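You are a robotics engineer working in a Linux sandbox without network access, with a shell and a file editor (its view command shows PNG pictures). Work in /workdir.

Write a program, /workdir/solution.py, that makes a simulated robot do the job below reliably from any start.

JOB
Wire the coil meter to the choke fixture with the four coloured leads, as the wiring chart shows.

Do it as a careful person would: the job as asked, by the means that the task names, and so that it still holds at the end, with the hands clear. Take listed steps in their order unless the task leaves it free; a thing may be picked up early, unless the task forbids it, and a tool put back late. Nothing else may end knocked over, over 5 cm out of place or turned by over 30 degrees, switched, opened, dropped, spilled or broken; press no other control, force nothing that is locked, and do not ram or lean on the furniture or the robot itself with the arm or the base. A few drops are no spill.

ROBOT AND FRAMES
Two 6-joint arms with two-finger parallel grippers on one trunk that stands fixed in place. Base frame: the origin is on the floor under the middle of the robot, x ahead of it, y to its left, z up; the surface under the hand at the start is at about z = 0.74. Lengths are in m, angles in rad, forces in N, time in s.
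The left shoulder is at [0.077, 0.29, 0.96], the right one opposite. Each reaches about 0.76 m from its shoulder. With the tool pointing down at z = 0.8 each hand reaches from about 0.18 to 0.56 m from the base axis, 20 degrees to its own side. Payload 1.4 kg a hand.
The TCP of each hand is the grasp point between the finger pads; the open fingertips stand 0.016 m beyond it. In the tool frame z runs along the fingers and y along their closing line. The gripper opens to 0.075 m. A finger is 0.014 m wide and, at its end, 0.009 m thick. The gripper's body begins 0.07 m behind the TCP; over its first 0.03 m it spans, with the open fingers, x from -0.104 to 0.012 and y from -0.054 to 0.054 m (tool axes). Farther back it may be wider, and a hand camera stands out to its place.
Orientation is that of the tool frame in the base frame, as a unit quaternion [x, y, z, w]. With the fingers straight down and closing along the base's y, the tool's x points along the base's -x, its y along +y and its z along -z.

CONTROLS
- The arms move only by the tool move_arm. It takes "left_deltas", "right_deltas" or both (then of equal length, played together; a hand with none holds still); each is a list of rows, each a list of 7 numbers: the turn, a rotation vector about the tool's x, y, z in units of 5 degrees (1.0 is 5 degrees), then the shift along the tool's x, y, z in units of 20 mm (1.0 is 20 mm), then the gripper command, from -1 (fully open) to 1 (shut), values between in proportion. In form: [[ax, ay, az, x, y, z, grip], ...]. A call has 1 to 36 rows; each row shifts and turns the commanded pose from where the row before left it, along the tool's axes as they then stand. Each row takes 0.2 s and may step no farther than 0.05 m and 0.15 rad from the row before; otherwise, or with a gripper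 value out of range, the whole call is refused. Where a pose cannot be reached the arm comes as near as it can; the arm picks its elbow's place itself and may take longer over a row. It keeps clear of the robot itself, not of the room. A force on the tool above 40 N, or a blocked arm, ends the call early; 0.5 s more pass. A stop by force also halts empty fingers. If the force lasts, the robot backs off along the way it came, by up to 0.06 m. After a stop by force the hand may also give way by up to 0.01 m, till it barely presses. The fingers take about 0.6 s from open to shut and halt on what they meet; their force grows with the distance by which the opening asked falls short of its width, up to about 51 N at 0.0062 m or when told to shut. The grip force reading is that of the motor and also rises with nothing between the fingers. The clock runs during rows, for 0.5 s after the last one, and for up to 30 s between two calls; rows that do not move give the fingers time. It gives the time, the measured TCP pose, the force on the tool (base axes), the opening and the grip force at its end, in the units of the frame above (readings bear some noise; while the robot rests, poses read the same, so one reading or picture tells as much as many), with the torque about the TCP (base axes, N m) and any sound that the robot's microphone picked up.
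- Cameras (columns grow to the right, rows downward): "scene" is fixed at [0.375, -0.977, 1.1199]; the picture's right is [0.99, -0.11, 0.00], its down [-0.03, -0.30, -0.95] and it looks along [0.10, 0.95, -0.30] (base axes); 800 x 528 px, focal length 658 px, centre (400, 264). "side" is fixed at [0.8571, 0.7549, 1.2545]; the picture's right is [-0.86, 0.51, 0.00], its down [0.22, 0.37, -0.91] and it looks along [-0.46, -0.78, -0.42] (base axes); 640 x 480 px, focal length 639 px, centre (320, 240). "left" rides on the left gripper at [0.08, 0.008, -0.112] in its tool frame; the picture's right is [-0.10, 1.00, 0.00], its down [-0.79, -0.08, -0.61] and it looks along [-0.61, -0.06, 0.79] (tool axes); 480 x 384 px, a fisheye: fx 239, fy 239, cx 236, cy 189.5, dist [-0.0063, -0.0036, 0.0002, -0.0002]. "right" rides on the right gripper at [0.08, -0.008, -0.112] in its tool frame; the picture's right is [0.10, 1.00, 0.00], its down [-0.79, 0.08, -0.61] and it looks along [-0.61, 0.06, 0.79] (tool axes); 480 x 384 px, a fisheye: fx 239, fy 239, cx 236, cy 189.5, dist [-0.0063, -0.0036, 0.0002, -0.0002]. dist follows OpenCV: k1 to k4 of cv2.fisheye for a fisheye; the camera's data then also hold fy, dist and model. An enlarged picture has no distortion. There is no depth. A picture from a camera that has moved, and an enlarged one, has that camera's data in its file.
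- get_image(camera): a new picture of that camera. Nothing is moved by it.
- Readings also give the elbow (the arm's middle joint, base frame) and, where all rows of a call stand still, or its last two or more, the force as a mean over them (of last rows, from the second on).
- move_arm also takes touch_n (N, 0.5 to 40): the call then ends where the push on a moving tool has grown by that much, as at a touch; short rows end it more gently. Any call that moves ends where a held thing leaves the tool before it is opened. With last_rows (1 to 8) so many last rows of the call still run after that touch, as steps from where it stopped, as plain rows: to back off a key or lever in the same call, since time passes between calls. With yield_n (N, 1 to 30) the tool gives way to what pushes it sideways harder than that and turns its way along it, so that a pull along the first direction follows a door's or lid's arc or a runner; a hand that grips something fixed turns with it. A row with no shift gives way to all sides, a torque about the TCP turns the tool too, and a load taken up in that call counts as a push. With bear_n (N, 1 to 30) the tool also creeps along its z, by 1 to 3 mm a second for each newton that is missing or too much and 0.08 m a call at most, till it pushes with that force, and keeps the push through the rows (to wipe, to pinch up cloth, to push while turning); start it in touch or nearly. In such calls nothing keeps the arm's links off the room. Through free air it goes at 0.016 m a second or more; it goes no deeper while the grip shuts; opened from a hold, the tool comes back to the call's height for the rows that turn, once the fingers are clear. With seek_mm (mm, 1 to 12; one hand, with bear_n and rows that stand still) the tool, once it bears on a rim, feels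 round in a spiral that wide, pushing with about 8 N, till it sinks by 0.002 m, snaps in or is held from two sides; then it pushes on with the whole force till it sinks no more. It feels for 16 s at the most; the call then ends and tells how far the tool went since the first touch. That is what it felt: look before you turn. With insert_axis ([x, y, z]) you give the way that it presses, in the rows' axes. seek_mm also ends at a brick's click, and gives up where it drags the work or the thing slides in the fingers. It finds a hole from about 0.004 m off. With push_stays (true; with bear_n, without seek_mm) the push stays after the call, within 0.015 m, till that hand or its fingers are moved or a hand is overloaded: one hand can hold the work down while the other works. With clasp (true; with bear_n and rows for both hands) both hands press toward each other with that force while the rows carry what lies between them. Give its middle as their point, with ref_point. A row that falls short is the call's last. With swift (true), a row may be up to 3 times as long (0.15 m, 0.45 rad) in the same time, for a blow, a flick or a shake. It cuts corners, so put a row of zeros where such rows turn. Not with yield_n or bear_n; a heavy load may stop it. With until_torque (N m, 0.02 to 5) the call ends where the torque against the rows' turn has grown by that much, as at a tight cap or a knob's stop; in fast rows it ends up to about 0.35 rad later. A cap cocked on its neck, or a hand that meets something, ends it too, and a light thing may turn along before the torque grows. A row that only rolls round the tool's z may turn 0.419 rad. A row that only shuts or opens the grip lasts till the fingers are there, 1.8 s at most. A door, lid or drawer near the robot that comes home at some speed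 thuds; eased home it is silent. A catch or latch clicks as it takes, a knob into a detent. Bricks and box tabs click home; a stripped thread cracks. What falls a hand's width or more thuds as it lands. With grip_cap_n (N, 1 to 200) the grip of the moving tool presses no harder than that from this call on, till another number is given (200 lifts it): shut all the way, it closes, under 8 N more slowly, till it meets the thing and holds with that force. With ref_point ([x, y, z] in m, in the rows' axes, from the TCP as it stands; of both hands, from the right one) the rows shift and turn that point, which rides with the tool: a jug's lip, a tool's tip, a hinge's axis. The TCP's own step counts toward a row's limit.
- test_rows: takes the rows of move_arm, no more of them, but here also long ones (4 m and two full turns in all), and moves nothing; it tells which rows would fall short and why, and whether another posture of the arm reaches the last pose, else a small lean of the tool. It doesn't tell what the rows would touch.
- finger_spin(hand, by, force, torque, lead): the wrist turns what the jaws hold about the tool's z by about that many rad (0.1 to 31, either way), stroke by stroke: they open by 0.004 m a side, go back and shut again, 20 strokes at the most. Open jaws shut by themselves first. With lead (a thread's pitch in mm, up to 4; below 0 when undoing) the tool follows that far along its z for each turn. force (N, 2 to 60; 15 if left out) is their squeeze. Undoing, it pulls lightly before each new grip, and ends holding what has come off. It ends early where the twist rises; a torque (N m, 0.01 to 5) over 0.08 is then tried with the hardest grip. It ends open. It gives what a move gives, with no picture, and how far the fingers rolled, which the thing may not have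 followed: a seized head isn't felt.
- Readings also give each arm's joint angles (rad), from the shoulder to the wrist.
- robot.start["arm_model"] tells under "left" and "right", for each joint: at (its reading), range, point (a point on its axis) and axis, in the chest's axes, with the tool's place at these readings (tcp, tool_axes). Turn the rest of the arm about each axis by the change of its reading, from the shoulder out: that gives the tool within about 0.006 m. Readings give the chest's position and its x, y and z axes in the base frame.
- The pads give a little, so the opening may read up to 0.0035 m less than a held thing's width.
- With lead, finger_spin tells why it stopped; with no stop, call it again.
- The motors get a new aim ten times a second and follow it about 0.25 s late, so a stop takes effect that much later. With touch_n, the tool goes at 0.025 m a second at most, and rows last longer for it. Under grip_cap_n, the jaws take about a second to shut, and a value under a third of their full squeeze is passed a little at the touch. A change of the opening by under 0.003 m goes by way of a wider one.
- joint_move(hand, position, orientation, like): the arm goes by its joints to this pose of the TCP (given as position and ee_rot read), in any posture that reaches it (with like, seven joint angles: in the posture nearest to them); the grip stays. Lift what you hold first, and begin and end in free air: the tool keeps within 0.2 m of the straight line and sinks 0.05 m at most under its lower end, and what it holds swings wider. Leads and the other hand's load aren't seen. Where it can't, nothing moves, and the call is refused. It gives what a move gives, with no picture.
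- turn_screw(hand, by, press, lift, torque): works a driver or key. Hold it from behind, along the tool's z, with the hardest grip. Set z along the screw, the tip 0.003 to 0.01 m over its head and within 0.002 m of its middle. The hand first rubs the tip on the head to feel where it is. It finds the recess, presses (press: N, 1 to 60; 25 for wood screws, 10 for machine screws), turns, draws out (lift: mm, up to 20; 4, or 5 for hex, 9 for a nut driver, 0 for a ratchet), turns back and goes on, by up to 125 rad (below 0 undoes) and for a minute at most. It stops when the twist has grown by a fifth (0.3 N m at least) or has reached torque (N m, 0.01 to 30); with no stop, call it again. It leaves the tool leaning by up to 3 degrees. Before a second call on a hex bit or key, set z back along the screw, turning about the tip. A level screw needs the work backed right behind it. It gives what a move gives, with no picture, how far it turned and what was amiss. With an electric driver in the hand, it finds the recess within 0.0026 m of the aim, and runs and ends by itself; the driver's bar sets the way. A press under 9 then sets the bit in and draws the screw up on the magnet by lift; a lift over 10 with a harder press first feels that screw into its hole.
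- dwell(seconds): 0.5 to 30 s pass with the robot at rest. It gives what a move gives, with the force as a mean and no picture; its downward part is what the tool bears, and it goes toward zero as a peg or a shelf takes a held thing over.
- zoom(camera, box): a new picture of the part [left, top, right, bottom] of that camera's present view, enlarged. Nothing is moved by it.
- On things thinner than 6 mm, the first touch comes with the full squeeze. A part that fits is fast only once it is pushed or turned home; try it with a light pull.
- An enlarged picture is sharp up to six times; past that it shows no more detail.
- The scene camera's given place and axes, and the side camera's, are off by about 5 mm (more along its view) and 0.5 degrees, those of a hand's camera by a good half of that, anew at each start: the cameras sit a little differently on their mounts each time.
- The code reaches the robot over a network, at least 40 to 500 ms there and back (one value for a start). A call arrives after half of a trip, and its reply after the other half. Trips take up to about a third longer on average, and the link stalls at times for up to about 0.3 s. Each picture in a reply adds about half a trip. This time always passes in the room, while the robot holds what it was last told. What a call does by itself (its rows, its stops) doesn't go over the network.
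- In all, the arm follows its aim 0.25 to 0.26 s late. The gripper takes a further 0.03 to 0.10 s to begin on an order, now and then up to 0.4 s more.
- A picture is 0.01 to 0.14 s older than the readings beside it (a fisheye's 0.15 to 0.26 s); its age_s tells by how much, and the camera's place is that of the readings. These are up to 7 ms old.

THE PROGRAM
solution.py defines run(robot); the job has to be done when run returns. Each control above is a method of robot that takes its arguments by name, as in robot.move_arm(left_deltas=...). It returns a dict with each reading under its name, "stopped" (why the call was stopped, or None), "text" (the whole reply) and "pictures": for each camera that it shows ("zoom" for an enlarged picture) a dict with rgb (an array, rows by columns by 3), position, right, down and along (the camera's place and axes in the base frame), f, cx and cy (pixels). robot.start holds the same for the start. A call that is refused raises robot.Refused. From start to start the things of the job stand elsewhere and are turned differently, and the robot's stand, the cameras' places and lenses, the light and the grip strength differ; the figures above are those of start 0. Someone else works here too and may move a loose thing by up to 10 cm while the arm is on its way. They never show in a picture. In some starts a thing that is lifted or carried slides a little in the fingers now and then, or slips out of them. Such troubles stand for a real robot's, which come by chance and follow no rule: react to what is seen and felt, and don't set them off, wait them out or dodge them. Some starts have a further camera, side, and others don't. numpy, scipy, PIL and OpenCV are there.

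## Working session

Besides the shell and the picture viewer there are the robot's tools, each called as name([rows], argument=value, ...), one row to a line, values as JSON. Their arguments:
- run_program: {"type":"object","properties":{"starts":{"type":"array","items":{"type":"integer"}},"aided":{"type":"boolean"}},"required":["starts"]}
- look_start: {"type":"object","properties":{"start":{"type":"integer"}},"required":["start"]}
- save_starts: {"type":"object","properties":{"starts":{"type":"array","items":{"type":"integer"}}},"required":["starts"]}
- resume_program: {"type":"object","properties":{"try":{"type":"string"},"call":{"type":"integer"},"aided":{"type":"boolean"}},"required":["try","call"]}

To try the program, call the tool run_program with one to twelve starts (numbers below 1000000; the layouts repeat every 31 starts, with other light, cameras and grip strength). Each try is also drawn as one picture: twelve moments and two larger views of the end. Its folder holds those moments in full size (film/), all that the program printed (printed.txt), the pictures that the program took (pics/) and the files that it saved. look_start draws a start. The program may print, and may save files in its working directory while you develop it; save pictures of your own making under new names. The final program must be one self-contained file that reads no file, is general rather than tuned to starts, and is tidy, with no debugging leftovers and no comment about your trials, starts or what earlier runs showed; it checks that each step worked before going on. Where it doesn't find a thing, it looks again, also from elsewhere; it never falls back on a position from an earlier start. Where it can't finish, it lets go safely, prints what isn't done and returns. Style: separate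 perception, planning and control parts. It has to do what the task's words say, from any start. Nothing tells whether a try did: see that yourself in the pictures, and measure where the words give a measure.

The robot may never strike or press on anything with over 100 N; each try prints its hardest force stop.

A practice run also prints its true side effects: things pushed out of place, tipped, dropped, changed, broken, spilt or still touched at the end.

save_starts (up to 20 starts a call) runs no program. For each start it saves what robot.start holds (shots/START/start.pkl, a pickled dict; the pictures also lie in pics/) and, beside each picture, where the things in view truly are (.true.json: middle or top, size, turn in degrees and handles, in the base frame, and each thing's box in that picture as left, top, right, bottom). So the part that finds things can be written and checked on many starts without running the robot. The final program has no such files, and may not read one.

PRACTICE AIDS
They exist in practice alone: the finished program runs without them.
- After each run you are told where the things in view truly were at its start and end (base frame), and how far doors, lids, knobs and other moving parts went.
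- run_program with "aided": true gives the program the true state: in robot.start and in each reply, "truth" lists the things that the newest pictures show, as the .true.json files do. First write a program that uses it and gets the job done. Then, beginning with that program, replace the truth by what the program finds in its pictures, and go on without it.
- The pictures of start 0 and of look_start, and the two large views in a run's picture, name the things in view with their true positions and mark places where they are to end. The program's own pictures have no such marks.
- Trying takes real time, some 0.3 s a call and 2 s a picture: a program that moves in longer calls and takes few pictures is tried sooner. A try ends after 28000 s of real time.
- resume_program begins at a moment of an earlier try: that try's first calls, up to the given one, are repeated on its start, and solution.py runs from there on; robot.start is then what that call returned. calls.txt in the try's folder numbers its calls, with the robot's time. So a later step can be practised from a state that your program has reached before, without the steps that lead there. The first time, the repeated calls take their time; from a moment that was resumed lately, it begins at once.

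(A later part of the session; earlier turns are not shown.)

```bash
cd /workdir; cat src/p80_job.py src/p90_dev.py
```

```text
# ======================================================================
# Control: the job
# ======================================================================

class Job:
    """The steps of the job."""

    def __init__(self, cell):
        self.cell = cell
        self.failed, self.used, self.misses = [], [], 0
        self.middle = np.mean([cell.estimate.box(kind).p[1] for kind in KINDS])
        self.homes = {colour: np.mean([track.pose.p[1] for track in cell.lying[colour]] or [self.middle])
                      for colour in COLOURS}
        self.order = sorted(COLOURS, key=self.rank)

    def rank(self, colour):
        """Free leads go from the outside in, and leave room for caught ones, whose side goes first."""
        aside = self.homes[colour] - self.middle
        side_waits = not any(aside * (self.homes[other] - self.middle) > 0 for other in self.cell.caught)
        return (side_waits, 1, abs(aside)) if colour in self.cell.caught else (side_waits, 0, -abs(aside))

    def boxes_for(self, colour):
        """The boxes, the one nearer to where a lead first lay first."""
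        return sorted(KINDS, key=lambda kind: abs(self.cell.estimate.box(kind).p[1] - self.homes[colour]))

    def hands_for(self, colour):
        """The hands, the one on the side where a lead first lay first."""
        return sorted(self.cell.hands, key=lambda hand: hand.sign * (self.middle - self.homes[colour]))

    def undone(self):
        return [(colour, kind) for colour in self.order for kind in self.boxes_for(colour)
                if self.cell.standing.get((colour, kind), 1) > SEATED_GAP]

    def errand(self, colour, kind):
        cell = self.cell
        return Errand(cell.socket(colour, kind), cell.mate(colour, kind), cell.cables[colour], self.used, cell.bench)

    def untried(self, picks):
        """The first of some picks that has not failed before; or None."""
        return next((pick for pick in picks if not any(
            (pick.arm, pick.grip) == (old.arm, old.grip)
            and np.linalg.norm(pick.track.pose.p - old.track.pose.p) < 0.012 for old in self.failed)), None)

    def take(self, colour, picks):
        """Grip a plug by the first untried one of some picks: that pick, and its handling if it worked."""
        pick = self.untried(picks)
        if pick is None:
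            return None, None
        note("PICK", colour, pick.arm.side, pick.track.pose.p, heading(pick.track.pose.R[:, 2]) * 57.3, round(pick.grip.tilt * 57.3), "rev" * pick.grip.reversed, "regrip" * pick.regrip, pick.spot and (pick.spot.p, heading(pick.spot.R[:, 2]) * 57.3), truth(colour))  # DEV
        handling = Handling(self.cell, pick.arm, colour)
        if handling.take_cable(pick.track.pose, pick.grip) if pick.length else handling.take(pick.track, pick.grip):
            self.misses = 0
            return pick, handling
        self.failed.append(pick)
        self.misses += 1
        return pick, None

    def draw_out(self, colour, kind, tracks):
        """Lift a lead clear of what holds it, and lay it out in the open; False if there is no way to try."""
        cell, errand, anchor = self.cell, self.errand(colour, kind), self.cell.caught.get(colour)
        note("DRAW", colour, anchor)  # DEV
        if anchor is not None:
            tracks = sorted(tracks, key=lambda track: abs(levelled(track.pose).local(anchor)[1]))
        pick, handling = self.take(colour, hoisting_picks(self.hands_for(colour), cell.room(colour), errand, tracks))
        if handling:
            anchor = on_bench(pick.track.pose.p) if anchor is None else anchor
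            if handling.hoist(anchor, errand.mate, pick.spot, pick.grip):
                cell.caught.pop(colour, None)
            elif pick.arm.snagged:
                self.failed.append(pick)
        return pick is not None

    def unplug(self, colour, kind):
        """Pull a lead's one plugged end out again, and lay the lead out in the open."""
        cell = self.cell
        note("UNPLUG", colour, kind.name, truth(colour))  # DEV
        for hand in self.hands_for(colour):
            plugging = Plugging(cell, hand, colour, kind)
            spot = side_spot(hand, cell.room(colour), self.errand(colour, kind), PLUGGING_GRIP)
            if spot and plugging.come_to():
                if plugging.pull_out():
                    anchor = cell.caught.pop(colour, on_bench(hand.pose.p))
                    Handling(cell, hand, colour).hoist(anchor, None, spot, PLUGGING_GRIP)
                return

    def drag(self, colour, kind, _):
        """Bring a plug into the open by its cable; False if there is no way to try."""
        cell = self.cell
        for track in cell.lying[colour]:
            place = track.pose.apply([0, 0, -0.06])
            hand = next((h for h in cell.hands_near(place) if cell.go_to_see(h, place, 0.3)), None)
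            if hand:
                cell.notice_leads(hand.look())
            note("DRAG", colour, track.pose.p, [(h.p, w) for h, w in cable_holds(cell.cables[colour], track.pose.p)])  # DEV
            pick, handling = self.take(colour, dragging_picks(
                cell.hands_near(place), cell.room(colour), self.errand(colour, kind),
                cable_holds(cell.cables[colour], track.pose.p)))
            if handling:
                cell.forget(colour, track)
                handling.drag(pick.spot, pick.grip, pick.length)
            if pick:
                return True
        return False

    def spread(self, colour, _, tracks):
        """Push a plug and its close neighbour apart; False if there is no way to try."""
        note("SPREAD", colour)  # DEV
        pick, handling = self.take(colour, spreading_picks(self.cell.hands, self.cell.room(colour), tracks))
        if handling:
            handling.spread()
            handling.let_go()
        return pick is not None

    def plug_in(self, handling, kind):
        """Plug in the held plug, or else lay it down in a new way."""
        cell, hand, colour = self.cell, handling.hand, handling.colour
        plugging, origin = Plugging(cell, hand, colour, kind), levelled(hand.pose @ handling.held)
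        self.used.append(origin)
        if not (plugging.aim_for(handling.held) and cell.carry(hand, plugging.tool_over(0.035))):
            handling.let_go()
        elif plugging.stand():
            hand.set_opening(PASSING_OPENING)
            plugging.press_home()
        else:
            hand.glide(hand.pose.shifted(0.03 * UP))
            room, grip = cell.room(colour), Grip(PLUGGING_GRIP.tilt + np.clip(slant(plugging.held), 0, 1))
            spots = laying_spots(room, self.errand(colour, kind), origin)
            handling.set_down(next((spot for spot in spots if can_take(hand, room, spot, grip, 0.008)), origin), grip)
            handling.let_go()
            cell.locate_box(kind, [hand])

    def bring(self, colour, kind, tracks):
        """Take a loose plug to its socket on a box, or a step towards that; False if there is no way to try."""
        cell = self.cell
        pick, handling = self.take(colour, possible_picks(cell.hands, cell.room(colour), cell.estimate.box(kind),
                                                          self.errand(colour, kind), tracks))
        if handling:
            pick.arm.snagged = False
            self.used += [pick.spot] if pick.spot else []
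            if pick.spot and not (handling.set_down(pick.spot, pick.grip) and pick.regrip):
                handling.let_go()
            else:
                if pick.regrip:
                    handling.regrip(pick.grip)
                self.plug_in(handling, kind)
            if pick.arm.snagged:
                culprit = cell.estimate.box(cell.box_near(pick.track.pose.p))
                cell.caught[colour] = nearest_foot(culprit, pick.track.pose.apply([0, 0, -0.1]))
        return pick is not None

    def connect(self, colour, kind):
        """Bring a loose end of a lead into its socket on a box; False if that did not come about.

        The first end goes in only once the second lies where it can be taken afterwards.
        """
        cell = self.cell
        self.failed, self.used, self.misses = [], [], 0
        for count in range(8):
            if (colour, kind) in cell.standing:
                break
            tracks = cell.locate_plugs(colour)
            freeing = [self.spread, self.drag] if count % 2 else [self.drag, self.spread]
            steps = [*freeing, self.bring] if self.misses == 2 else [self.bring, *freeing]
            open_ends = sum(in_the_open(cell.hands, cell.room(colour), track) for track in tracks)
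            note("END", colour, kind.name, len(tracks), open_ends)  # DEV
            if colour in cell.caught or (count < 3 and cell.loose_count(colour) == 2 > open_ends):
                steps.insert(0, self.draw_out)
            if not any(step(colour, kind, tracks) for step in steps):
                break
        note("NOPICK", colour, kind.name, truth(colour)) if (colour, kind) not in self.cell.standing else 0  # DEV
        return (colour, kind) in cell.standing

    def wire(self, colour):
        """Bring both ends of a lead into their sockets; where that fails, lay it out and begin again."""
        cell, kinds = self.cell, self.boxes_for(colour)
        for count in range(3):
            plugged = [kind for kind in kinds if (colour, kind) in cell.standing]
            if count and plugged:
                self.unplug(colour, plugged[0])
            elif count:
                self.draw_out(colour, kinds[0], cell.locate_plugs(colour))
            if all(self.connect(colour, kind) for kind in kinds):
                return

    def press_again(self, colour, kind):
        """Go back to a plug that stands in its socket but is not home."""
        for hand in self.cell.hands_near(self.cell.socket(colour, kind)):
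            plugging = Plugging(self.cell, hand, colour, kind)
            if plugging.come_to():
                return plugging.press_home()

    def work(self):
        """Plug everything in and inspect it, and go over what is amiss again."""
        for _ in range(4):
            for colour, kind in self.undone():
                if (colour, kind) in self.cell.standing:
                    self.press_again(colour, kind)
            for colour in self.order:
                self.wire(colour)
            self.cell.put_back()
            for kind in KINDS:
                self.cell.inspect(kind)
            if not self.undone():
                return


def run(robot):
    robot = Recorder(robot)  # DEV
    cell, job = Cell(robot), None
    try:
        cell.survey()
        resumed(cell, robot)  # DEV
        job = Job(cell)
        dev_job(job)  # DEV
        job.work()
    except (CannotFinish, robot.Refused) as trouble:
        print("Stopped early:", trouble)
    for hand in cell.hands:
        if hand.opening == 0:
            hand.set_opening(PASSING_OPENING)
        if hand in cell.unparked:
            cell.park(hand)
    if job is None:
        print("Not done: no lead is plugged in.")
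    for colour, kind in job.undone() if job else ():
        print(f"Not done: the {colour} lead is not home in socket "
              f"{kind.sockets[cell.wiring[colour][kind]]} of the {kind.name}.")
    print("cpu", int(time.process_time()))  # DEV


import time, pickle, sys
np.set_printoptions(precision=3, suppress=True, linewidth=250)
LIMIT = 1000
RESUME = 51
FORCE_UNPLUG = False
TEST_PUT = True
TEST_EDGE = True
STOP_AFTER = None
DEVSTATE = {"calls": 0, "truth": [], "log": None, "clock": 0}


def _short(x):
    if isinstance(x, (float, np.floating)):
        return f"{x:.3f}" if abs(x) < 2 else f"{x:.1f}"
    if isinstance(x, np.ndarray):
        return "[" + " ".join(f"{v:.3f}" if np.abs(x).max() < 1.3 else f"{v:.1f}" for v in x.ravel()) + "]"
    if isinstance(x, (list, tuple)):
        return "(" + " ".join(map(_short, x)) + ")"
    return str(x)


def note(*a):
    if DEVSTATE["log"] is None:
        DEVSTATE["log"] = open("log.txt", "w")
    print(f"#{DEVSTATE['calls']} {DEVSTATE['clock']:.0f}s", *map(_short, a), file=DEVSTATE["log"], flush=True)


def odd(reply):
    return [l for l in reply["text"].split("\n") if not l.startswith(("left_", "right_", "chest", "clock", "left joints", "right joints", "truth"))] or ""


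def truth(colour):
    return [(np.array(t["centre"]), t.get("yaw"), t.get("tilt")) for t in DEVSTATE["truth"] if t["name"] == colour + " plug"]


def record(hand, view):
    with open("views.pkl", "ab") as f:
        pickle.dump(dict(call=DEVSTATE["calls"], side=hand.side, p=view.pose.p, R=view.pose.R, reading=hand.reading, state=hand.estimate.state.copy(),
                         mount=(hand.mount.p, hand.mount.R), width=hand.width, truth=DEVSTATE["truth"]), f)


class Recorder:
    def __init__(self, robot):
        self._robot, self.start, self.Refused = robot, robot.start, robot.Refused
        self.resumed = "arm_model" not in robot.start or robot.start.get("clock", 0) > 3
        if self.resumed:
            saved = pickle.load(open(f"/workdir/shots/{RESUME}/start.pkl", "rb"))
            self.start = {**saved, **robot.dwell(seconds=0.5)}
            self.start["pictures"] = {**saved["pictures"], **{side: robot.get_image(camera=side)["pictures"][side] for side in ("left", "right")}}

    def __getattr__(self, name):
        def call(**kw):
            reply = getattr(self._robot, name)(**kw)
            DEVSTATE["calls"] += 1
            if DEVSTATE["calls"] == LIMIT:
                raise CannotFinish("dev limit")
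            DEVSTATE["clock"] = reply.get("clock", DEVSTATE["clock"])
            if reply.get("pictures") and "truth" in reply:
                DEVSTATE["truth"] = reply["truth"]
            return reply
        return call


def resumed(cell, robot):
    if robot.resumed:
        for kind in KINDS:
            for colour in COLOURS:
                cell.standing[colour, kind] = 0.004
            cell.inspect(kind)
        for colour in COLOURS:
            if cell.loose_count(colour) < 2:
                cell.caught.pop(colour, None)
            cell.remember(colour, [])
        note("standing", [(c, k.name) for c, k in cell.standing])


def dev_job(job):
    cell = job.cell
    if TEST_PUT and cell.estimate.box(METER).p[0] > 0.47:
        kind, turn, shift = [(FIXTURE, 0.3, [0.05, -0.01, 0]), (METER, -0.3, [0.045, 0.02, 0])][int(cell.estimate.box(METER).p[1] > 0.15)]
        box = cell.estimate.box(kind)
        cell.disturbed[kind] = box.turned(rotation(turn * UP), box_middle(box)).shifted(shift)
    if TEST_EDGE and cell.estimate.box(METER).p[0] < 0.47:
        plain = Handling.lay_out
        Handling.lay_out = lambda self, anchor, mate, landing, spot, grip, held_back=None: plain(self, anchor, mate, landing - [0.17 * bool(held_back), 0, 0], spot, grip, held_back)
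    if FORCE_UNPLUG:
        colour = job.order[0]
        kind = job.boxes_for(colour)[0]
        if job.connect(colour, kind):
            job.unplug(colour, kind)
    if job.cell.robot.resumed:
        job.homes = {"red": -0.3, "green": -0.4, "blue": 0.3, "yellow": 0.4}
        job.order = ["blue"]
```

```bash
cd /workdir; cat src/p55_grips.py
```

```text
# ======================================================================
# Planning: taking, turning over and plugging in
# ======================================================================
# A lying plug is best taken with the fingers leaning towards its pin, so that a turn of the wrist
# stands it upright. One that is held more squarely is swivelled upright in a light grip, with its
# tip in the socket. It is pushed in until it stands by itself; a steeper grip then presses it home.

TIP_MARGIN = 0.0013
FIRST_STOP, SEATED_GAP = 0.004, 0.0018
STAND_FORCE, HOME_FORCE, UNPLUG_FORCE, STEADYING_FORCE, MOST_PULL = 5.5, 18.0, 11.0, 8.0, 16.0
SWIVEL_SQUEEZE, FULL_SQUEEZE = 4, 200
BOX_FRICTION = 14.0
PASSING_OPENING = 0.026
JOINT_STIFFNESS = np.array([80.0, 80.0, 80.0, 10.0, 10.0, 10.0])

# aside is how far the middle of the fingers is beside the plug, to take in a second one.
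Grip = namedtuple("Grip", "tilt reversed aside", defaults=(False, 0.0))
PLUGGING_GRIP, SQUARE_GRIP = Grip(np.radians(-32)), Grip(0.0)
DIRECT_GRIPS = [PLUGGING_GRIP, Grip(np.radians(-12)), SQUARE_GRIP]
MOVING_GRIPS = [Grip(np.radians(tilt), reverse) for reverse in (False, True)
                for tilt in (0, 12, -12, 24, 34)]

# The bench's front edge, and how far to its sides plugs may be laid: to within a margin of the edges.
Bench = namedtuple("Bench", "front right left")
SIDE_MARGIN = 0.08

# What bears on where a loose plug is laid: its socket, the socket that has the lead's other end
# (or None), the points of its cable, the poses that have not helped so far, and the bench.
Errand = namedtuple("Errand", "socket mate cable used bench")

# An arm takes a tracked plug with a grip. If spot is given it lays the plug there, and either
# swivels it to the square grip (regrip) or leaves it to be taken anew. With a length it takes
# the cable instead, that far behind the plug.
Pick = namedtuple("Pick", "arm track grip spot regrip length", defaults=(0.0,))


def grip_pose(plug, grip, lift=0.0):
    """The tool's pose on a lying plug, with the fingertips by lift above what it lies on."""
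    axes = tool_axes(heading(plug.R[:, 2]) + (0 if grip.reversed else np.pi), grip.tilt)
    height = lift + TIP_MARGIN + FINGER_HALF * abs(np.sin(grip.tilt))
    return Pose(plug.apply([height - PLUG_RADIUS, grip.aside, 0]) - FINGERTIP * axes[:, 2], axes)


def held_pose(grip):
    """Where a plug sits in the hand with a grip."""
    plug = lying_plug(np.zeros(3), 0)
    return grip_pose(plug, grip).inverse() @ plug


def slant(held):
    """How far a held plug is from the angle that it has in the plugging grip."""
    return np.arctan2(held.R[0, 2], held.R[2, 2]) - np.pi / 2 - PLUGGING_GRIP.tilt


def straightened(held):
    """A held plug swivelled so as to have no slant, unless the wrist can make up for it."""
    turn = slant(held) if slant(held) > 0.05 else 0
    return held.turned(rotation([0, -turn, 0]), held.apply([0, 0, -0.7 * FINGER_HALF]))


def plugging_pose(socket, azimuth, held, height):
    """The tool's pose, turned as for plugging in, that has a held plug's tip this high over a socket."""
    tool = upright_plug(socket, azimuth, 0) @ straightened(held).inverse()
    return tool.shifted(socket + height * UP - tip_of(tool @ held))


def loaded(arm, q, point, force):
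    """How much farther the soft joints have to be sent to push with a force at a point."""
    return arm.chain.jacobian(q, point)[:3].T @ force / JOINT_STIFFNESS


def can_press(arm, room, tool, point, force, direction=-UP, opening=PASSING_OPENING):
    """Whether the arm reaches a pose, and the farther pose that makes it push, with room to spare."""
    if not arm.reaches(tool) or room.clearance(tool, opening) < 0.002:
        return False
    q = arm.chain.angles(tool)
    farther = arm.chain.pose(q + loaded(arm, q, point, force * direction))
    return arm.reaches(farther, 0.02) and room.clearance(farther, 0.013, [Room.TRUNK]) > 0.008


def homing_pose(arm, room, socket, azimuth):
    """The steepest grip on a standing plug that can press it home."""
    for tilt in np.radians([20, 26, 32, 38, 44]):
        axes = tool_axes(azimuth, tilt)
        tool = Pose(socket + (FIRST_STOP + PLUG_HALF - 0.001) * UP - FINGERTIP * axes[:, 2], axes)
        if can_press(arm, room, tool, socket, HOME_FORCE):
            return tool
    return None


def can_plug(arm, room, socket, azimuth, held):
    """Whether an arm can set a held plug on a socket from this direction, and push it in."""
    stages = (held, -0.003), (straightened(held), FIRST_STOP - PIN_LENGTH)
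    return (all(can_press(arm, room, plugging_pose(socket, azimuth, *stage), socket, STAND_FORCE) for stage in stages)
            and arm.reaches(plugging_pose(socket, azimuth, held, 0.03)))


def plugging_azimuth(arm, room, box, socket, held):
    """The direction from which an arm best brings a held plug to a socket; None if it cannot."""
    square, outward = heading(box.R[:, 0]), arm.outward(socket)
    azimuths = sorted(square + np.radians(np.arange(-50, 51, 5)),
                      key=lambda a: (a - square) ** 2 + 0.6 * (a - outward) ** 2)
    return next((azimuth for azimuth in azimuths if can_plug(arm, room, socket, azimuth, held)
                 and homing_pose(arm, room, socket, azimuth)), None)


def can_take(arm, room, plug, grip, slack=0.0):
    """Whether an arm can set its fingers round a plug; slack is room to spare."""
    tool, more = grip_pose(plug, grip, 0.008), 2 * abs(grip.aside)
    others = [block for block in room.lying if all(
        np.linalg.norm(block.pose.p - plug.apply([0, y, 0])) > 0.01 + more for y in (0, 2 * grip.aside))]
    return (all(arm.reaches(tool.shifted(up * UP), 0.03 + 5 * slack) for up in (-0.008, 0.02))
            and room.clearance(tool, 0.024 + more, [room.TRUNK, room.back, *room.boxes, *room.standing])
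            > 0.003 + slack
            and (not others or room.clearance(grip_pose(plug, grip), 0.018 + more, others) > 0.5 * slack))


def taking_pose(arm, room, track, grip, slack, most_skew=0.3):
    """A plug's pose, turned as little as lets an arm take it (the fingers square it up); or None."""
    skews = sorted(0.07 * np.arange(-7, 8), key=abs)
    poses = (lying_plug(track.pose.p, heading(track.pose.R[:, 2]) + skew)
             for skew in skews if abs(skew) <= most_skew)
    return next((plug for plug in poses if can_take(arm, room, plug, grip, slack)), None)


def in_the_open(arms, room, track):
    """Whether a plug lies on the bench where some arm could take it, but for other plugs."""
    room = copy.copy(room)
    room.lying = []
    return track.pose.p[2] < BENCH + 0.02 and any(
        taking_pose(arm, room, track, grip, 0.003) for grip in [*MOVING_GRIPS, PLUGGING_GRIP] for arm in arms)


def laying_spots(room, errand, plug, margin=0.03):
    """Free places on the bench for a plug: those clear of cables first, and the nearest first.

    The cable is springy, so the plug should keep its heading or else point away from it.
    """
    def turns_from(direction):
        return np.arccos(np.clip(np.sum(pins * unit(direction * [1, 1, 0]), axis=1), -1, 1))

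    bench = errand.bench
    others = [block for block in room.lying if np.linalg.norm(block.pose.p - plug.p) > 0.01]
    x, y, turn = (v.ravel() for v in np.meshgrid(np.arange(bench.front + 0.01 + margin, 0.48, 0.015),
                                                 np.arange(bench.right, bench.left, 0.03),
                                                 np.radians(np.arange(-75, 76, 15))))
    places = np.column_stack([x, y, np.full(len(x), BENCH + PLUG_RADIUS)])
    pins = -np.column_stack([np.cos(turn), np.sin(turn), 0 * turn])
    free = np.all([room.distances(places + along * pins, others + room.boxes) > margin
                   for along in (0.025, -0.015)], axis=0)
    if errand.mate is not None:
        free &= np.linalg.norm(places - errand.mate, axis=1) < 0.36
    for used in errand.used:
        free &= (np.linalg.norm(places - used.p, axis=1) > 0.055) | (turns_from(used.R[:, 2]) > 0.6)
    cable = np.vstack([plug.apply([0, 0, -0.1]), errand.cable[np.linalg.norm(errand.cable - plug.p, axis=1) < 0.2]])
    costs = (np.linalg.norm(places - plug.p, axis=1) + 0.4 * np.linalg.norm(places - errand.socket, axis=1)
             + 0.05 * np.abs(turn) + 0.07 * turns_from(plug.R[:, 2]) + 0.06 * turns_from(places - cable.mean(axis=0)))
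    crossed = []
    for k in np.flatnonzero(free)[np.argsort(costs[free])]:
        spot = lying_plug(places[k], np.pi + turn[k])
        if room.cables_at(spot, 0.035, 0.04, 0.025):
            crossed.append(spot)
        else:
            yield spot
    yield from crossed


def possible_picks(arms, room, box, errand, tracks):
    """Ways to get one of some plugs ready for a socket on a box, the most direct first."""
    @functools.cache
    def pluggers(grip):
        return [arm for arm in arms if plugging_azimuth(arm, room, box, errand.socket, held_pose(grip)) is not None]

    tracks = sorted(tracks, key=lambda track: np.linalg.norm(track.pose.p - errand.socket))
    for grip, track in itertools.product(DIRECT_GRIPS, tracks):
        for arm in pluggers(grip):
            plug = taking_pose(arm, room, track, grip, 0.003)
            if plug and (grip is SQUARE_GRIP or not room.cables_at(plug, 0.012, 0.03, 0.018)):
                yield Pick(arm, track, grip, None, False)
    last = SQUARE_GRIP if pluggers(SQUARE_GRIP) else PLUGGING_GRIP
    for regrip, track in itertools.product((True, False) if last is SQUARE_GRIP else (False,), tracks):
        holds = [(arm, grip) for grip in MOVING_GRIPS for arm in (pluggers(last) if regrip else arms)
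                 if not (regrip and (grip.reversed or grip.tilt <= 0)) and taking_pose(arm, room, track, grip, 0.002)]
        for spot in laying_spots(room, errand, levelled(track.pose)):
            if not holds:
                break
            takers = [arm for arm in pluggers(last) if can_take(arm, room, spot, last, 0.006 if regrip else 0.02)]
            for arm, grip in list(holds):
                if (arm in takers if regrip else takers) and can_take(arm, room, spot, grip, 0.005):
                    holds.remove((arm, grip))
                    yield Pick(arm, track, grip, spot, regrip)


def run_in(arm, room, tool, direction):
    """Poses by which a hand sinks to a pose along a direction, so that a cable trails behind."""
    for run in (0.09, 0.06, 0.03, 0):
        way = [tool.shifted(up * UP - share * run * direction)
               for share, up in ((1, 0.045), (0.5, 0.018), (0, 0.008))]
        if all(arm.reaches(pose, 0.02) and room.clearance(pose, 0.013) > 0.008 for pose in way[:2]):
            break
    return way


def steadying_pose(arm, room, box, other):
    """A pose with the shut fingertips on a box's front, far to this arm's side and clear of the other hand."""
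    for aside, tilt, share in itertools.product((0.085, 0.054, 0.018), np.radians([25, 35, 45]), (1, 0.6)):
        point = box.apply([0.8 * LABEL_X, arm.sign * aside, 0])
        axes = tool_axes(share * arm.outward(point), tilt)
        tool = Pose(point + FINGER_HALF * np.sin(tilt) * UP - FINGERTIP * axes[:, 2], axes)
        apart = min(hands_apart(tool.shifted(up * UP), other) for up in (0, 0.08))
        if apart > 0.045 and can_press(arm, room, tool.shifted(0.005 * UP), point, STEADYING_FORCE):
            return tool
    return None


def side_spot(arm, room, errand, grip):
    """A spot well beside the boxes, on an arm's side, at which to lay a whole lead out; or None."""
    edge = max(arm.sign * block.pose.p[1] for block in room.boxes) + BOX_HALF
    aim = lying_plug([errand.bench.front + 0.1, arm.sign * (edge + 0.25), BENCH], np.pi)
    spots = laying_spots(room, errand._replace(socket=aim.p, cable=np.zeros((0, 3)), used=[]), aim)
    return next((spot for spot in itertools.islice(spots, 1500)
                 if all(can_take(arm, room, spot, each, 0.01) for each in (grip, SQUARE_GRIP))), None)


def hoisting_picks(arms, room, errand, tracks):
    """Ways to take a lead by one of some plugs in order to hoist it."""
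    grips = sorted(MOVING_GRIPS, key=lambda grip: (grip.reversed, abs(grip.tilt - 0.33)))
    for arm, track, grip in itertools.product(arms, tracks, grips):
        spot = taking_pose(arm, room, track, grip, 0.003) and side_spot(arm, room, errand, grip)
        if spot:
            yield Pick(arm, track, grip, spot, False)


def hoisting_path(arm, start, anchor, mate, landing, onward):
    """Joint angles that raise a lead over the anchor, where it leaves a box, and lay it out again.

    Pulled straight up, the lead takes the box's weight off itself and does not drag it along.
    The wrist rolls so that the pull cannot swivel the plug in the fingers. The free end comes
    down at about the landing.
    """
    offset = (anchor - start.p) * [1, 1, 0]
    places = [anchor - 0.025 * unit(offset) + rise * UP for rise in (0.14, 0.25, 0.35, 0.45, 0.6)]
    places += [landing + 0.6 * UP, on_bench((landing + onward[0].p) / 2) + [0.085, 0, 0.25]]
    poses = [start, start.shifted(0.3 * offset + 0.07 * UP)]
    for place in places:
        roll = rotation(arm.sign * min(5 * (place[2] - BENCH - 0.14), 1.5) * UP)
        leans = (Pose(place, tool_axes(arm.outward(place), tilt) @ roll) for tilt in np.arange(0.4, 1.9, 0.1))
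        if mate is None or np.linalg.norm(place - mate) < 0.47:
            poses += itertools.islice(filter(arm.reaches, leans), 1)
    return [q for a, b in itertools.pairwise([*poses, *onward]) for q in arm.line(a, b)]


def lookout(arm, spot, grip):
    """A pose over a spot from which the camera of the hand that holds the plug sees the bench's edges."""
    poses = [grip_pose(spot, grip._replace(tilt=tilt), 0.12) for tilt in (-0.15, 0, 0.15, 0.3)]
    return next(filter(arm.reaches, poses), poses[-1])


def way_in(bench, cable):
    """The way in from those of the bench's edges that a cable reaches; zero if there are none."""
    x, y, _ = cable.T
    beyond = [x < bench.front + 0.01, y < bench.right - 0.9 * SIDE_MARGIN, y > bench.left + 0.9 * SIDE_MARGIN]
    return (np.sum(beyond, axis=1) > 4) @ np.array([[0.07, 0, 0], [0, 0.05, 0], [0, -0.05, 0]])


def spreading_picks(arms, room, tracks):
    """Ways to take a plug together with another that lies too close beside it."""
    for track, other in itertools.product(tracks, room.lying):
        _, aside, along = levelled(track.pose).local(other.pose.p)
        if 0.007 < abs(aside) < 0.026 and abs(along) < 0.025:
            for tilt, arm in itertools.product(np.radians([0, 12, -12, 24, 34]), arms):
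                if taking_pose(arm, room, track, Grip(tilt, False, aside / 2), 0.002):
                    yield Pick(arm, track, Grip(tilt, False, aside / 2), None, False)


def dragging_picks(arms, room, errand, holds):
    """Ways to take a lead by its cable and lay its plug in the open."""
    for (hold, length), arm, grip in itertools.product(holds, arms, MOVING_GRIPS):
        if can_take(arm, room, hold, grip, 0.004) and not room.cables_at(hold, 0.015, 0.015, 0.018):
            places = (spot.shifted(-length * spot.R[:, 2])
                      for spot in itertools.islice(laying_spots(room, errand, hold, 0.06), 600))
            place = next((place for place in places if can_take(arm, room, place, grip, 0.01)), None)
            if place:
                yield Pick(arm, expected(hold, [0] * 3, [0, 0]), grip, place, False, length)


def squared(held):
    """A plug's pose in the hand once the closing fingers have squared it up between them."""
    pin = unit(held.R[:, 2] * [1, 0, 1])
    return Pose(held.p * [1, 0, 1], turn_onto(held.R[:, 2], pin) @ held.R)


def box_middle(box):
    return box.apply([(BOX_FRONT + BOX_BACK) / 2, 0, 0])


def misplacement(box, home):
    """How far a box is from where it stood, as a share of what is allowed."""
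    return np.hypot(np.linalg.norm(box_middle(box) - box_middle(home)) / 0.05, box.gap(home)[1] / np.radians(30))


def box_pushes(box, home):
    """Pushes on a box's sides that bring it nearer home, the best first: point, direction and length."""
    middle, spread, pushes = box_middle(box), 0.075, []
    for side, share, length in itertools.product(np.arange(4) * np.pi / 2, np.linspace(-0.8, 0.8, 5), (0.015, 0.03)):
        out = bearing(side)
        lever = box.R @ ((out + share * np.cross(UP, out)) * [(BOX_BACK - BOX_FRONT) / 2, BOX_HALF, 0])
        direction = -box.R @ out
        moment = np.cross(lever, direction) / spread
        shift = length / (1 + moment @ moment)
        moved = box.turned(rotation(shift * moment / spread), middle).shifted(shift * direction)
        pushes.append((misplacement(moved, home), on_bench(middle + lever), direction, length))
    return [push[1:] for push in sorted(pushes, key=lambda push: push[0]) if push[0] < misplacement(box, home) - 0.08]


def pushing_pose(arm, room, point, direction):
    """A pose with the shut fingertips, and nothing else, just before a point low on a box's side; or None."""
    for swing, tilt, lean in itertools.product((0, 0.6, -0.6, 1.2, -1.2), (0.15, 0.45, 0.75), (0.3, 0.55)):
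        axes = rotation(lean * np.cross(direction, UP)) @ tool_axes(arm.outward(point) + swing, tilt)
        tool = Pose(point + 0.018 * UP - 0.018 * direction - FINGERTIP * axes[:, 2], axes)
        if (all(can_press(arm, room, tool.shifted(up * UP), point, BOX_FRICTION, direction, 0) for up in (0, 0.05))
                and room.clearance(tool.shifted(-0.01 * UP), 0, room.boxes) > 0.007
                and room.clearance(tool.shifted(0.018 * direction), 0, room.standing) > 0.005):
            return tool
    return None
```

```bash
cd /workdir; cat src/p50_room.py src/p45_estimate.py src/p05_chain.py
```

```text
# ======================================================================
# Planning: room for the hands
# ======================================================================

Block = namedtuple("Block", "pose low high")


def tool_axes(azimuth, tilt):
    """Fingers down and leaning by tilt towards the azimuth, with the camera behind them."""
    return rotation(azimuth * UP) @ rotation([0, -tilt, 0]) @ np.diag([-1.0, 1.0, -1.0])


def hand_shape(opening):
    """Balls that fill out a hand: x, y, z in the tool frame, and radius."""
    balls = []
    for z, rear in np.linspace((FINGERTIP, -FINGER_HALF), (-0.054, -0.095), 11):
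        half = finger_profile(z)[0] / 2
        balls += [(x, side * (opening / 2 + half), z - half / 2, half) for side in (-1, 1)
                  for x in np.linspace(rear + half, FINGER_HALF, 2 + int(-rear / 0.012))]
    balls += [(x, y, -0.085, 0.022) for x in np.linspace(-0.09, 0, 4)
              for y in np.linspace(-0.04, 0.04, 4)]
    balls += [(-0.044, 0, z, 0.04) for z in (-0.12, -0.15, -0.18)]
    balls += [(x, 0, -0.134, 0.016) for x in (0.02, 0.045, 0.07)] + [(0.096, 0, -0.131, 0.024)]
    return np.array(balls)


def hands_apart(tool, other):
    """The gap between two hands."""
    balls = hand_shape(0.03)
    gaps = np.linalg.norm(tool.apply(balls[:, :3])[:, None] - other.apply(balls[:, :3]), axis=2)
    return float(np.min(gaps - balls[:, 3] - balls[:, 3:]))


class Room:
    """What the hands have to keep clear of: trunk, bench, boxes, plugs and the bench's back."""

    TRUNK = Block(Pose(np.zeros(3)), (-1, -0.42, 0), (0.148, 0.42, 0.9))
    TABLE = Block(Pose(np.zeros(3)), (-1, -2, 0), (2, 2, BENCH - 0.006))
    UNEXPLORED = Block(Pose(np.zeros(3)), (0.3, -2, 0), (2, 2, BENCH + 0.11))

    def __init__(self, boxes, standing=(), lying=(), cables=()):
        self.parts = [Block(pose, *kind.part) for kind, pose in boxes.items()]
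        self.boxes = self.parts + [Block(pose, (BOX_FRONT, -BOX_HALF, BENCH - kind.top), (BOX_BACK, BOX_HALF, 0))
                                   for kind, pose in boxes.items()]
        back = boxes[METER].p[0] + BOX_BACK + 0.025 if METER in boxes else 0.55
        self.back = Block(Pose([back, 0, BENCH], rotation([0, 0.45, 0])), (0, -2, -1), (1, 2, 1))
        size = np.array([PLUG_RADIUS, PLUG_RADIUS, PLUG_HALF])
        self.standing = [Block(pose, -size - 0.015 * UP, size) for pose in standing]
        self.lying = [Block(pose, -size, size) for pose in lying]
        self.cables = np.reshape(cables, (-1, 3))
        self.blocks = [self.TRUNK, self.TABLE, self.back, *self.boxes, *self.standing]
        if len(boxes) < len(KINDS):
            self.blocks.append(self.UNEXPLORED)

    @staticmethod
    def distances(points, blocks):
        """From each point to the nearest block; negative inside one."""
        nearest = np.full(len(points), np.inf)
        for pose, low, high in blocks:
            local = pose.local(points)
            out = np.maximum(low - local, local - high)
            nearest = np.minimum(nearest, np.linalg.norm(np.maximum(out, 0), axis=1)
                                 + np.minimum(out.max(axis=1), 0))
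        return nearest

    def clearance(self, tool, opening, blocks=None):
        """How far a hand is from touching anything."""
        balls = hand_shape(round(opening, 3))
        blocks = self.blocks if blocks is None else blocks
        return float(np.min(self.distances(tool.apply(balls[:, :3]), blocks) - balls[:, 3]))

    def in_sight(self, eye, point, margin=0.0):
        line = np.linspace(point, point + 0.2 * unit(eye - point), 60)
        return self.distances(line, [self.back, *self.boxes, *self.standing]).min() > margin

    def resting_place(self, eye, ray):
        """Where a plug seen along a ray would lie; None if that is no place for a loose plug."""
        line = np.linspace(eye, eye + ray * (BENCH + PLUG_RADIUS - eye[2]) / ray[2], 200)
        on_box = np.flatnonzero(self.distances(line - PLUG_RADIUS * UP, self.boxes) < 0)
        line = line[:on_box[0] + 1] if len(on_box) else line
        barred = [self.TRUNK, self.back, *self.parts]
        return line[-1] if self.distances(line - PLUG_RADIUS * UP, barred).min() > 0 else None

    def cables_at(self, plug, before, behind, beside):
        """Whether a cable lies within a rectangle around a lying plug."""
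        _, y, z = plug.local(self.cables).T
        return bool(np.any((np.abs(y) < beside) & (z < before) & (z > -behind)))


class Arm:
    """An arm as the planner sees it, in true joint angles."""

    ELBOW = (0.5, 2.95)

    def __init__(self, side, chain, estimate):
        self.side, self.chain, self.estimate = side, chain, estimate
        self.sign = np.sign(chain.points[0, 1])

    @property
    def offsets(self):
        return self.estimate.offsets(self.side)

    def limits(self, margin):
        low = self.chain.limits[:, 0] + np.maximum(self.offsets, 0)
        high = self.chain.limits[:, 1] + np.minimum(self.offsets, 0)
        low[2], high[2] = self.ELBOW
        return low + margin, high - margin

    def nearest(self, pose, margin=0.03):
        return np.clip(self.chain.angles(pose), *self.limits(margin))

    def reaches(self, pose, margin=0.05):
        q, (low, high) = self.chain.angles(pose), self.limits(margin)
        return bool(np.all((low <= q) & (q <= high)))

    def outward(self, point):
        """The heading from the shoulder to a point."""
        return heading(point - self.chain.points[0])

    def line(self, start, goal):
        """Joint angles along the straight way between two poses."""
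        distance, angle = start.gap(goal)
        count = 1 + int(max(distance / 0.03, angle / 0.12))
        return [self.nearest(start.towards(goal, (k + 1) / count)) for k in range(count)]

    def raised(self, pose, opening, floor):
        """Joint angles above a pose with all of the hand over a floor, and leaning less."""
        balls = hand_shape(round(opening, 3))
        lean, q = pose.R[:, 2], self.nearest(pose)
        tilt = angle_between(lean, -UP)
        eased = pose.turned(rotation(unit(np.cross(lean, -UP)) * max(tilt - 0.6, 0)), pose.p)
        for _ in range(4):
            short = floor - np.min(self.chain.pose(q).apply(balls[:, :3])[:, 2] - balls[:, 3])
            if short > 0.004:
                eased = eased.shifted(short * UP)
                q = self.nearest(eased)
        return q

    def route(self, room, start, goal, opening, lowest):
        """Joint angles that lead over everything, and at least as high as lowest, to the goal."""
        best, widest = None, -np.inf
        for floor in np.arange(lowest, BENCH + 0.24, 0.03):
            up, down = (self.raised(pose, opening, floor) for pose in (start, goal))
            count = 2 + int(np.abs(down - up).max() / 0.08)
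            margin = min(room.clearance(self.chain.pose(q), opening)
                         for q in np.linspace(up, down, count))
            if margin > widest:
                best, widest = (up, down), margin
            if margin > 0.03:
                break
        up, down = best
        return [*self.line(start, self.chain.pose(up)), down, *self.line(self.chain.pose(down), goal)]

    def viewpoint(self, room, target, distance, tilts=(10, 20, 30, 0, 40), swing=0.0):
        """A pose from which the hand's camera sees a target clear of the fingers."""
        sight, camera = unit(np.array([-0.3, 0, 0.95])), np.array([0.08, 0, -0.112])
        for back in (0, -0.04, 0.04, 0.08):
            for tilt in np.radians(tilts):
                for share in (0.5, 0, 1):
                    axes = tool_axes(share * self.outward(target) + swing, tilt)
                    pose = Pose(target - axes @ (camera + (distance + back) * sight), axes)
                    if self.reaches(pose) and room.clearance(pose, 0.075) > 0.03:
                        return pose
        return None

    def watching_poses(self, room, socket, azimuth):
        """Poses, high on this arm's side, from which to watch the other hand at a socket."""
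        camera = np.array([0.08, 0, -0.112])
        for askew, distance in itertools.product((15, 30, 0, -15, 42, -30), (0.4, 0.46, 0.52)):
            facing = azimuth - self.sign * np.radians(90 - askew)
            eye = socket - distance * bearing(facing) + 0.26 * UP
            if not all(room.in_sight(eye, socket + up * UP, 0.005) for up in (0.015, 0.03)):
                continue
            poses = (Pose(eye - axes @ camera, axes) for axes in (
                tool_axes(facing + self.sign * ahead, tilt) for ahead in (0.5, 0.25, 0) for tilt in (0.7, 0.85)))
            yield from itertools.islice((pose for pose in poses if self.reaches(pose)
                                         and room.clearance(pose, 0.075) > 0.05), 1)


# ======================================================================
# Perception: where the hands and the boxes truly are
# ======================================================================

class Estimate:
    """A Kalman filter for the offset in each joint's reading and for the place of each box.

    The boxes stand level and at known heights, so every sighting of one also tells how the
    hand that saw it is truly placed.
    """

    SLOTS = {"left": np.arange(0, 6), "right": np.arange(6, 12),
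             METER: np.arange(12, 15), FIXTURE: np.arange(15, 18)}

    def __init__(self):
        self.state, self.doubt, self.found = np.zeros(18), np.eye(18), set()

    def add_arm(self, side, chain, reading):
        shift = chain.jacobian(reading, chain.pose(reading).p)[:3]
        self.doubt[np.ix_(*[self.SLOTS[side]] * 2)] = np.linalg.inv(
            np.eye(6) / 0.05 ** 2 + shift.T @ shift / 0.008 ** 2)

    def loosen(self):
        """Trust earlier sightings less, as of a box that has stood tilted on a lead."""
        self.doubt += 0.01 ** 2 * np.eye(18)

    def offsets(self, side):
        return self.state[self.SLOTS[side]]

    def box(self, kind):
        x, y, yaw = self.state[self.SLOTS[kind]]
        return Pose([x, y, kind.top], rotation(yaw * UP))

    def observe(self, side, chain, reading, kind, sighting):
        """Take in a sighting, given in the tool frame; False if it cannot be true."""
        arm, box = self.SLOTS[side], self.SLOTS[kind]
        for moved in (False, True)[kind not in self.found:]:
            prior, doubt = self.state.copy(), self.doubt.copy()
            doubt[arm, arm] += 0.001 ** 2
            doubt[box, box] += np.array([0.0004, 0.0004, 0.003]) ** 2
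            if moved:
                seen = chain.pose(reading + prior[arm]) @ sighting.pose
                prior[box] = *seen.p[:2], heading(seen.R[:, 0])
                doubt[box], doubt[:, box] = 0, 0
                doubt[box, box] = 1
            state = prior
            for _ in range(3):
                seen = chain.pose(reading + state[arm]) @ sighting.pose
                x, y, yaw = state[box]
                miss = np.r_[[x, y, kind.top] - seen.p, rotation_vector(rotation(yaw * UP) @ seen.R.T)]
                slopes = np.zeros((6, 18))
                slopes[:, arm] = chain.jacobian(reading + state[arm], seen.p)
                slopes[[0, 1, 5], box] = -1
                axes = np.kron(np.eye(2), seen.R)
                noise = (9 * axes @ sighting.doubt @ axes.T + np.diag([0.0007] * 3 + [0.004] * 3) ** 2
                         + 0.002 ** 2 * slopes[:, arm] @ slopes[:, arm].T)
                surprise = miss + slopes @ (state - prior)
                weight = np.linalg.inv(slopes @ doubt @ slopes.T + noise)
                gain = doubt @ slopes.T @ weight
                state = prior + gain @ surprise
            note("observe", side, kind.name, moved, sighting.met, miss * 1e3, surprise @ weight @ surprise, state[arm] * 57.3, state[box])  # DEV
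            if surprise @ weight @ surprise < 35:
                self.state, self.doubt = state, doubt - gain @ slopes @ doubt
                self.found.add(kind)
                return True
        return False


# ======================================================================
# Geometry: the arm's joints
# ======================================================================

class Chain:
    """Kinematics of one arm: a swivel, three parallel hinges and two crossing wrist axes."""

    SQUARE = np.array([0, 0, np.pi / 2, 0, np.pi / 2, 0])

    def __init__(self, model, chest):
        used = [i for i, (low, high) in enumerate(model["range"]) if high > low]
        self.limits = np.array(model["range"], float)[used]
        self.zero = np.array(model["at"], float)[used]
        self.points = chest.apply(np.array(model["point"], float)[used])
        self.axes = unit(np.array(model["axis"], float)[used]) @ chest.R.T
        self.tool = chest @ Pose(model["tcp"], nearest_rotation(np.array(model["tool_axes"]).T))
        self.tool, self.points, self.axes = self.links(self.SQUARE)
        self.zero = self.SQUARE
        self.points[:, 1] = self.points[0, 1]
        self.axes = np.round(self.axes)
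        self.crossing = np.array([self.points[4, 0], self.points[0, 1], self.points[5, 2]])

    def links(self, q):
        """The tool's pose, and a point on each joint's axis with that axis."""
        moved, points, axes = Pose(np.zeros(3)), [], []
        for point, axis, angle in zip(self.points, self.axes, q - self.zero):
            points.append(moved.apply(point))
            axes.append(moved.R @ axis)
            moved = moved.turned(rotation(axes[-1] * angle), points[-1])
        return moved @ self.tool, np.array(points), np.array(axes)

    def pose(self, q):
        return self.links(q)[0]

    def jacobian(self, q, point):
        """How a point on the tool shifts, and how the tool turns, with each joint."""
        _, points, axes = self.links(q)
        return np.vstack([np.cross(axes, point - points).T, axes.T])

    def angles(self, pose):
        """Joint angles for a pose, elbow up; out of reach the elbow comes out straight."""
        def planar(v):
            return complex(v[2], v[0])

        swivel, shoulder, elbow, wrist = self.points[:4]
        turn = pose.R @ self.tool.R.T
        crossing = pose.p + turn @ (self.crossing - self.tool.p)
        q1 = heading(crossing - swivel) * self.axes[0, 2]
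        undo = rotation(-q1 * self.axes[0])
        hinge, sideways, roll = self.axes[3:]
        pointing, across = undo @ turn @ roll, (undo @ turn).T @ hinge
        q5 = np.arcsin(np.clip(pointing @ np.cross(sideways, roll), -1, 1))
        q6 = np.arctan2(np.cross(across, hinge) @ roll, across @ hinge)
        pitch = np.angle(planar(pointing) / planar(roll))
        reach = (planar(undo @ (crossing - swivel) + swivel - shoulder)
                 - np.exp(1j * pitch) * planar(self.crossing - wrist))
        upper, fore = planar(elbow - shoulder), planar(wrist - elbow)
        cosine = (abs(reach) ** 2 - abs(upper) ** 2 - abs(fore) ** 2) / (2 * abs(upper * fore))
        q3 = np.arccos(np.clip(cosine, -1, 1)) - np.angle(fore / upper)
        q2 = np.angle(reach / (upper + np.exp(1j * q3) * fore))
        return self.zero + [q1, q2, q3, wrap(pitch - q2 - q3), q5, q6]
```

```bash
cd /workdir; cat tmp/lg.sh; W=230 tmp/lg.sh 034_start96 0 1000 " (PICK|DONE|SNAG|DRAW|END|EDGE|UNPLUG|NOPICK|caught|DRAG|SPREAD|HOLD) "
```

```text
#!/bin/bash
# lg.sh RUN from to [pattern]
awk -v a=$2 -v b=$3 '{n=substr($1,2)+0} n>=a && n<=b' /workdir/runs/$1/log.txt | grep -E "${4:- (PICK|stand|DONE|watcher|no|home|take|Moved|SNAG|CHECK) }" | sed 's/((\[/[/; s/\.000//g' | cut -c1-${W:-200}
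#24 42s caught {'blue': array([0.488, 0.212, 0.74 ])} [-0.217 -0.632 0.391]
#30 51s END yellow meter 2 2
#30 51s PICK yellow left [0.381 0.434 0.747] -170.6 -12   None [0.363 0.473 0.746] -79.0 90) ([0.371 0.430 0.746] -79.0 90))
#75 122s DONE yellow meter -0.307 [0.420 0.427 0.747] -136.0 90) ([0.504 0.151 0.801] -85.0 3))
#79 130s END yellow fixture 1 1
#79 130s PICK yellow left [0.429 0.428 0.746] 134.8 -32   None [0.421 0.427 0.747] -135.0 90) ([0.503 0.151 0.801] -85.0 1))
#118 198s DONE yellow fixture -0.999 [0.473 -0.039 0.786] -173.0 2) ([0.503 0.151 0.801] -85.0 1))
#122 206s END blue meter 2 2
#122 206s DRAW blue [0.488 0.212 0.740]
#122 206s PICK blue left [0.417 0.267 0.745] 143.0 24   ([0.394 0.472 0.746] 180.0) [0.435 0.301 0.747] -127.0 90) ([0.408 0.266 0.747] -127.0 90))
#134 228s HOLD right [0.484 0.025 0.804] [0.485 0.023 0.802] [-1.6 -0.1 8.5] 0.107
#162 276s EDGE blue [0.070 0 0] [0.484 0.402 0.740] [0.270 0.532 0.517] 31.0 2) ([0.383 0.469 0.863] -99.0 167))
#188 320s EDGE blue [0 0 0] [0.554 0.402 0.740] [0.453 0.019 0.747] 1 90) ([0.382 0.471 0.863] -99.0 167))
#205 350s END blue meter 2 2
#205 350s PICK blue left [0.395 0.469 0.746] 126.6 -32   None [0.440 0.019 0.747] -172.0 90) ([0.386 0.467 0.747] -143.0 90))
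#250 420s DONE blue meter -0.625 [0.458 0.023 0.746] 2.0 90) ([0.503 0.079 0.800] -106.0 1))
#254 426s END blue fixture 1 0
#256 430s DRAG blue [0.465 0.024 0.748] [0.468 0.084 0.746] 0.060) ([0.469 0.101 0.746] 0.075) ([0.471 0.113 0.746] 0.090) ([0.474 0.127 0.746] 0.105) ([0.478 0.141 0.746] 0.120) ([0.484 0.155 0.746] 0.135) ([0.495 0.170 0.746] 0.
#256 430s SPREAD blue
#256 430s NOPICK blue fixture [0.458 0.023 0.746] 2.0 90) ([0.503 0.079 0.800] -106.0 1))
#256 430s UNPLUG blue meter [0.458 0.023 0.746] 2.0 90) ([0.503 0.079 0.800] -106.0 1))
#297 501s EDGE blue [0 0 0] [0.484 0.372 0.740] [0.546 0.356 0.747] -165.0 90) ([0.336 0.437 0.857] -92.0 66))
#312 531s END blue meter 2 2
#312 531s PICK blue left [0.547 0.367 0.747] -84.0 -32   None [0.543 0.358 0.747] -173.0 90) ([0.329 0.432 0.747] -55.0 90))
#358 610s DONE blue meter 0.256 [0.504 0.079 0.800] 119.0 4) ([0.408 0.355 0.750] -104.0 70))
#362 618s END blue fixture 1 1
#362 618s PICK blue left [0.419 0.359 0.745] 165.9 -12   None [0.503 0.079 0.800] 119.0 1) ([0.408 0.355 0.750] -104.0 70))
#431 720s DONE blue fixture -0.656 [0.503 0.079 0.801] 120.0 0) ([0.482 -0.146 0.786] -111.0 1))
#435 729s END green fixture 2 2
#435 729s PICK green right [0.340 -0.393 0.745] -177.2 -32   None [0.336 -0.392 0.746] -88.0 90) ([0.335 -0.415 0.746] -85.0 90))
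#477 800s DONE green fixture -0.559 [0.485 -0.183 0.786] -74.0 1) ([0.362 -0.411 0.747] -51.0 90))
#481 808s END green meter 1 1
#481 808s PICK green right [0.366 -0.414 0.745] -140.4 -32   None [0.485 -0.183 0.786] -74.0 1) ([0.362 -0.411 0.747] -51.0 90))
#533 890s DONE green meter 0.295 [0.485 -0.183 0.786] -73.0 0) ([0.504 0.043 0.800] -66.0 3))
#537 898s END red fixture 2 2
#537 898s PICK red right [0.380 -0.238 0.744] 177.6 0   None [0.373 -0.234 0.747] -93.0 90) ([0.377 -0.260 0.747] -68.0 86))
#589 980s DONE red fixture -0.367 [0.476 -0.075 0.786] -43.0 1) ([0.504 -0.224 0.754] 111.0 60))
#596 990s END red meter 1 0
#598 994s DRAG red [0.517 -0.224 0.744] [0.564 -0.186 0.746] 0.060) ([0.573 -0.177 0.746] 0.075) ([0.582 -0.167 0.746] 0.090) ([0.596 -0.153 0.746] 0.105) ([0.604 -0.146 0.746] 0.120) ([0.613 -0.136 0.746] 0.135) ([0.625 -0.122 0.
#598 994s SPREAD red
#598 994s NOPICK red meter [0.476 -0.075 0.786] -43.0 0) ([0.504 -0.224 0.754] 111.0 60))
#598 994s UNPLUG red fixture [0.476 -0.075 0.786] -43.0 0) ([0.504 -0.224 0.754] 111.0 60))
#637 1061s EDGE red [0 0 0] [0.484 -0.388 0.740] [0.339 -0.454 0.856] -77.0 67) ([0.511 -0.096 0.788] 61.0 61))
#650 1082s END red fixture 2 1
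#650 1082s DRAW red None
#650 1082s PICK red right [0.348 -0.459 0.746] 175.0 24   ([0.424 -0.458 0.746] 180.0) [0.342 -0.453 0.747] -91.0 87) ([0.511 -0.095 0.787] 62.0 61))
#662 1103s HOLD left [0.453 -0.025 0.790] [0.462 -0.031 0.812] [-1.3 2.6 11.3] 0.302
#689 1149s EDGE red [0 0 0] [0.484 -0.388 0.740] [0.419 -0.455 0.871] -128.0 119) ([0.521 -0.124 0.783] 56.0 73))
#712 1189s END red fixture 2 1
#712 1189s DRAW red None
#712 1189s PICK red right [0.424 -0.462 0.745] -179.8 24   ([0.364 -0.458 0.746] 180.0) [0.418 -0.454 0.746] -90.0 90) ([0.521 -0.124 0.783] 56.0 73))
#724 1210s HOLD left [0.455 -0.026 0.790] [0.458 -0.027 0.805] [-1.8 1.4 9.9] 0.295
#750 1254s EDGE red [0 0 0] [0.484 -0.388 0.740] [0.359 -0.453 0.867] -158.0 121) ([0.525 -0.125 0.784] -161.0 70))
#771 1290s END red fixture 1 1
#771 1290s DRAW red None
#771 1290s PICK red right [0.379 -0.480 0.746] -126.3 24   ([0.394 -0.428 0.746] 165.0) [0.374 -0.475 0.747] 143.0 90) ([0.525 -0.125 0.784] -160.0 70))
#783 1312s HOLD left [0.456 -0.026 0.790] [0.457 -0.025 0.802] [-0.9 1.7 9.7] 0.307
#811 1360s EDGE red [0 0 0] [0.484 -0.358 0.740] [0.390 -0.423 0.868] 1 123) ([0.538 -0.146 0.794] -174.0 40))
#829 1390s END red fixture 1 1
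#829 1390s PICK red right [0.551 -0.547 0.746] -163.0 24  regrip ([0.469 -0.518 0.746] -165.0) [0.540 -0.540 0.747] -73.0 90) ([0.530 -0.131 0.784] -170.0 72))
#924 1537s DONE red fixture 2.1 [0.476 -0.075 0.786] -136.0 0) ([0.527 -0.130 0.783] 55.0 79))
#934 1551s END red meter 1 0
#936 1556s DRAG red [0.526 -0.130 0.776] ()
#936 1556s SPREAD red
#936 1556s NOPICK red meter [0.476 -0.075 0.786] -136.0 0) ([0.527 -0.130 0.782] 55.0 79))
#936 1556s UNPLUG red fixture [0.476 -0.075 0.786] -136.0 0) ([0.527 -0.130 0.782] 55.0 79))
#973 1621s EDGE red [0 0 0] [0.484 -0.388 0.740] [0.337 -0.452 0.857] -127.0 66) ([0.530 -0.131 0.784] 166.0 72))
#992 1652s END red fixture 1 1
#992 1652s DRAW red None
#992 1652s PICK red right [0.347 -0.429 0.745] 135.9 24   ([0.439 -0.458 0.746] 180.0) [0.340 -0.418 0.747] -136.0 89) ([0.530 -0.131 0.784] 173.0 72))
```

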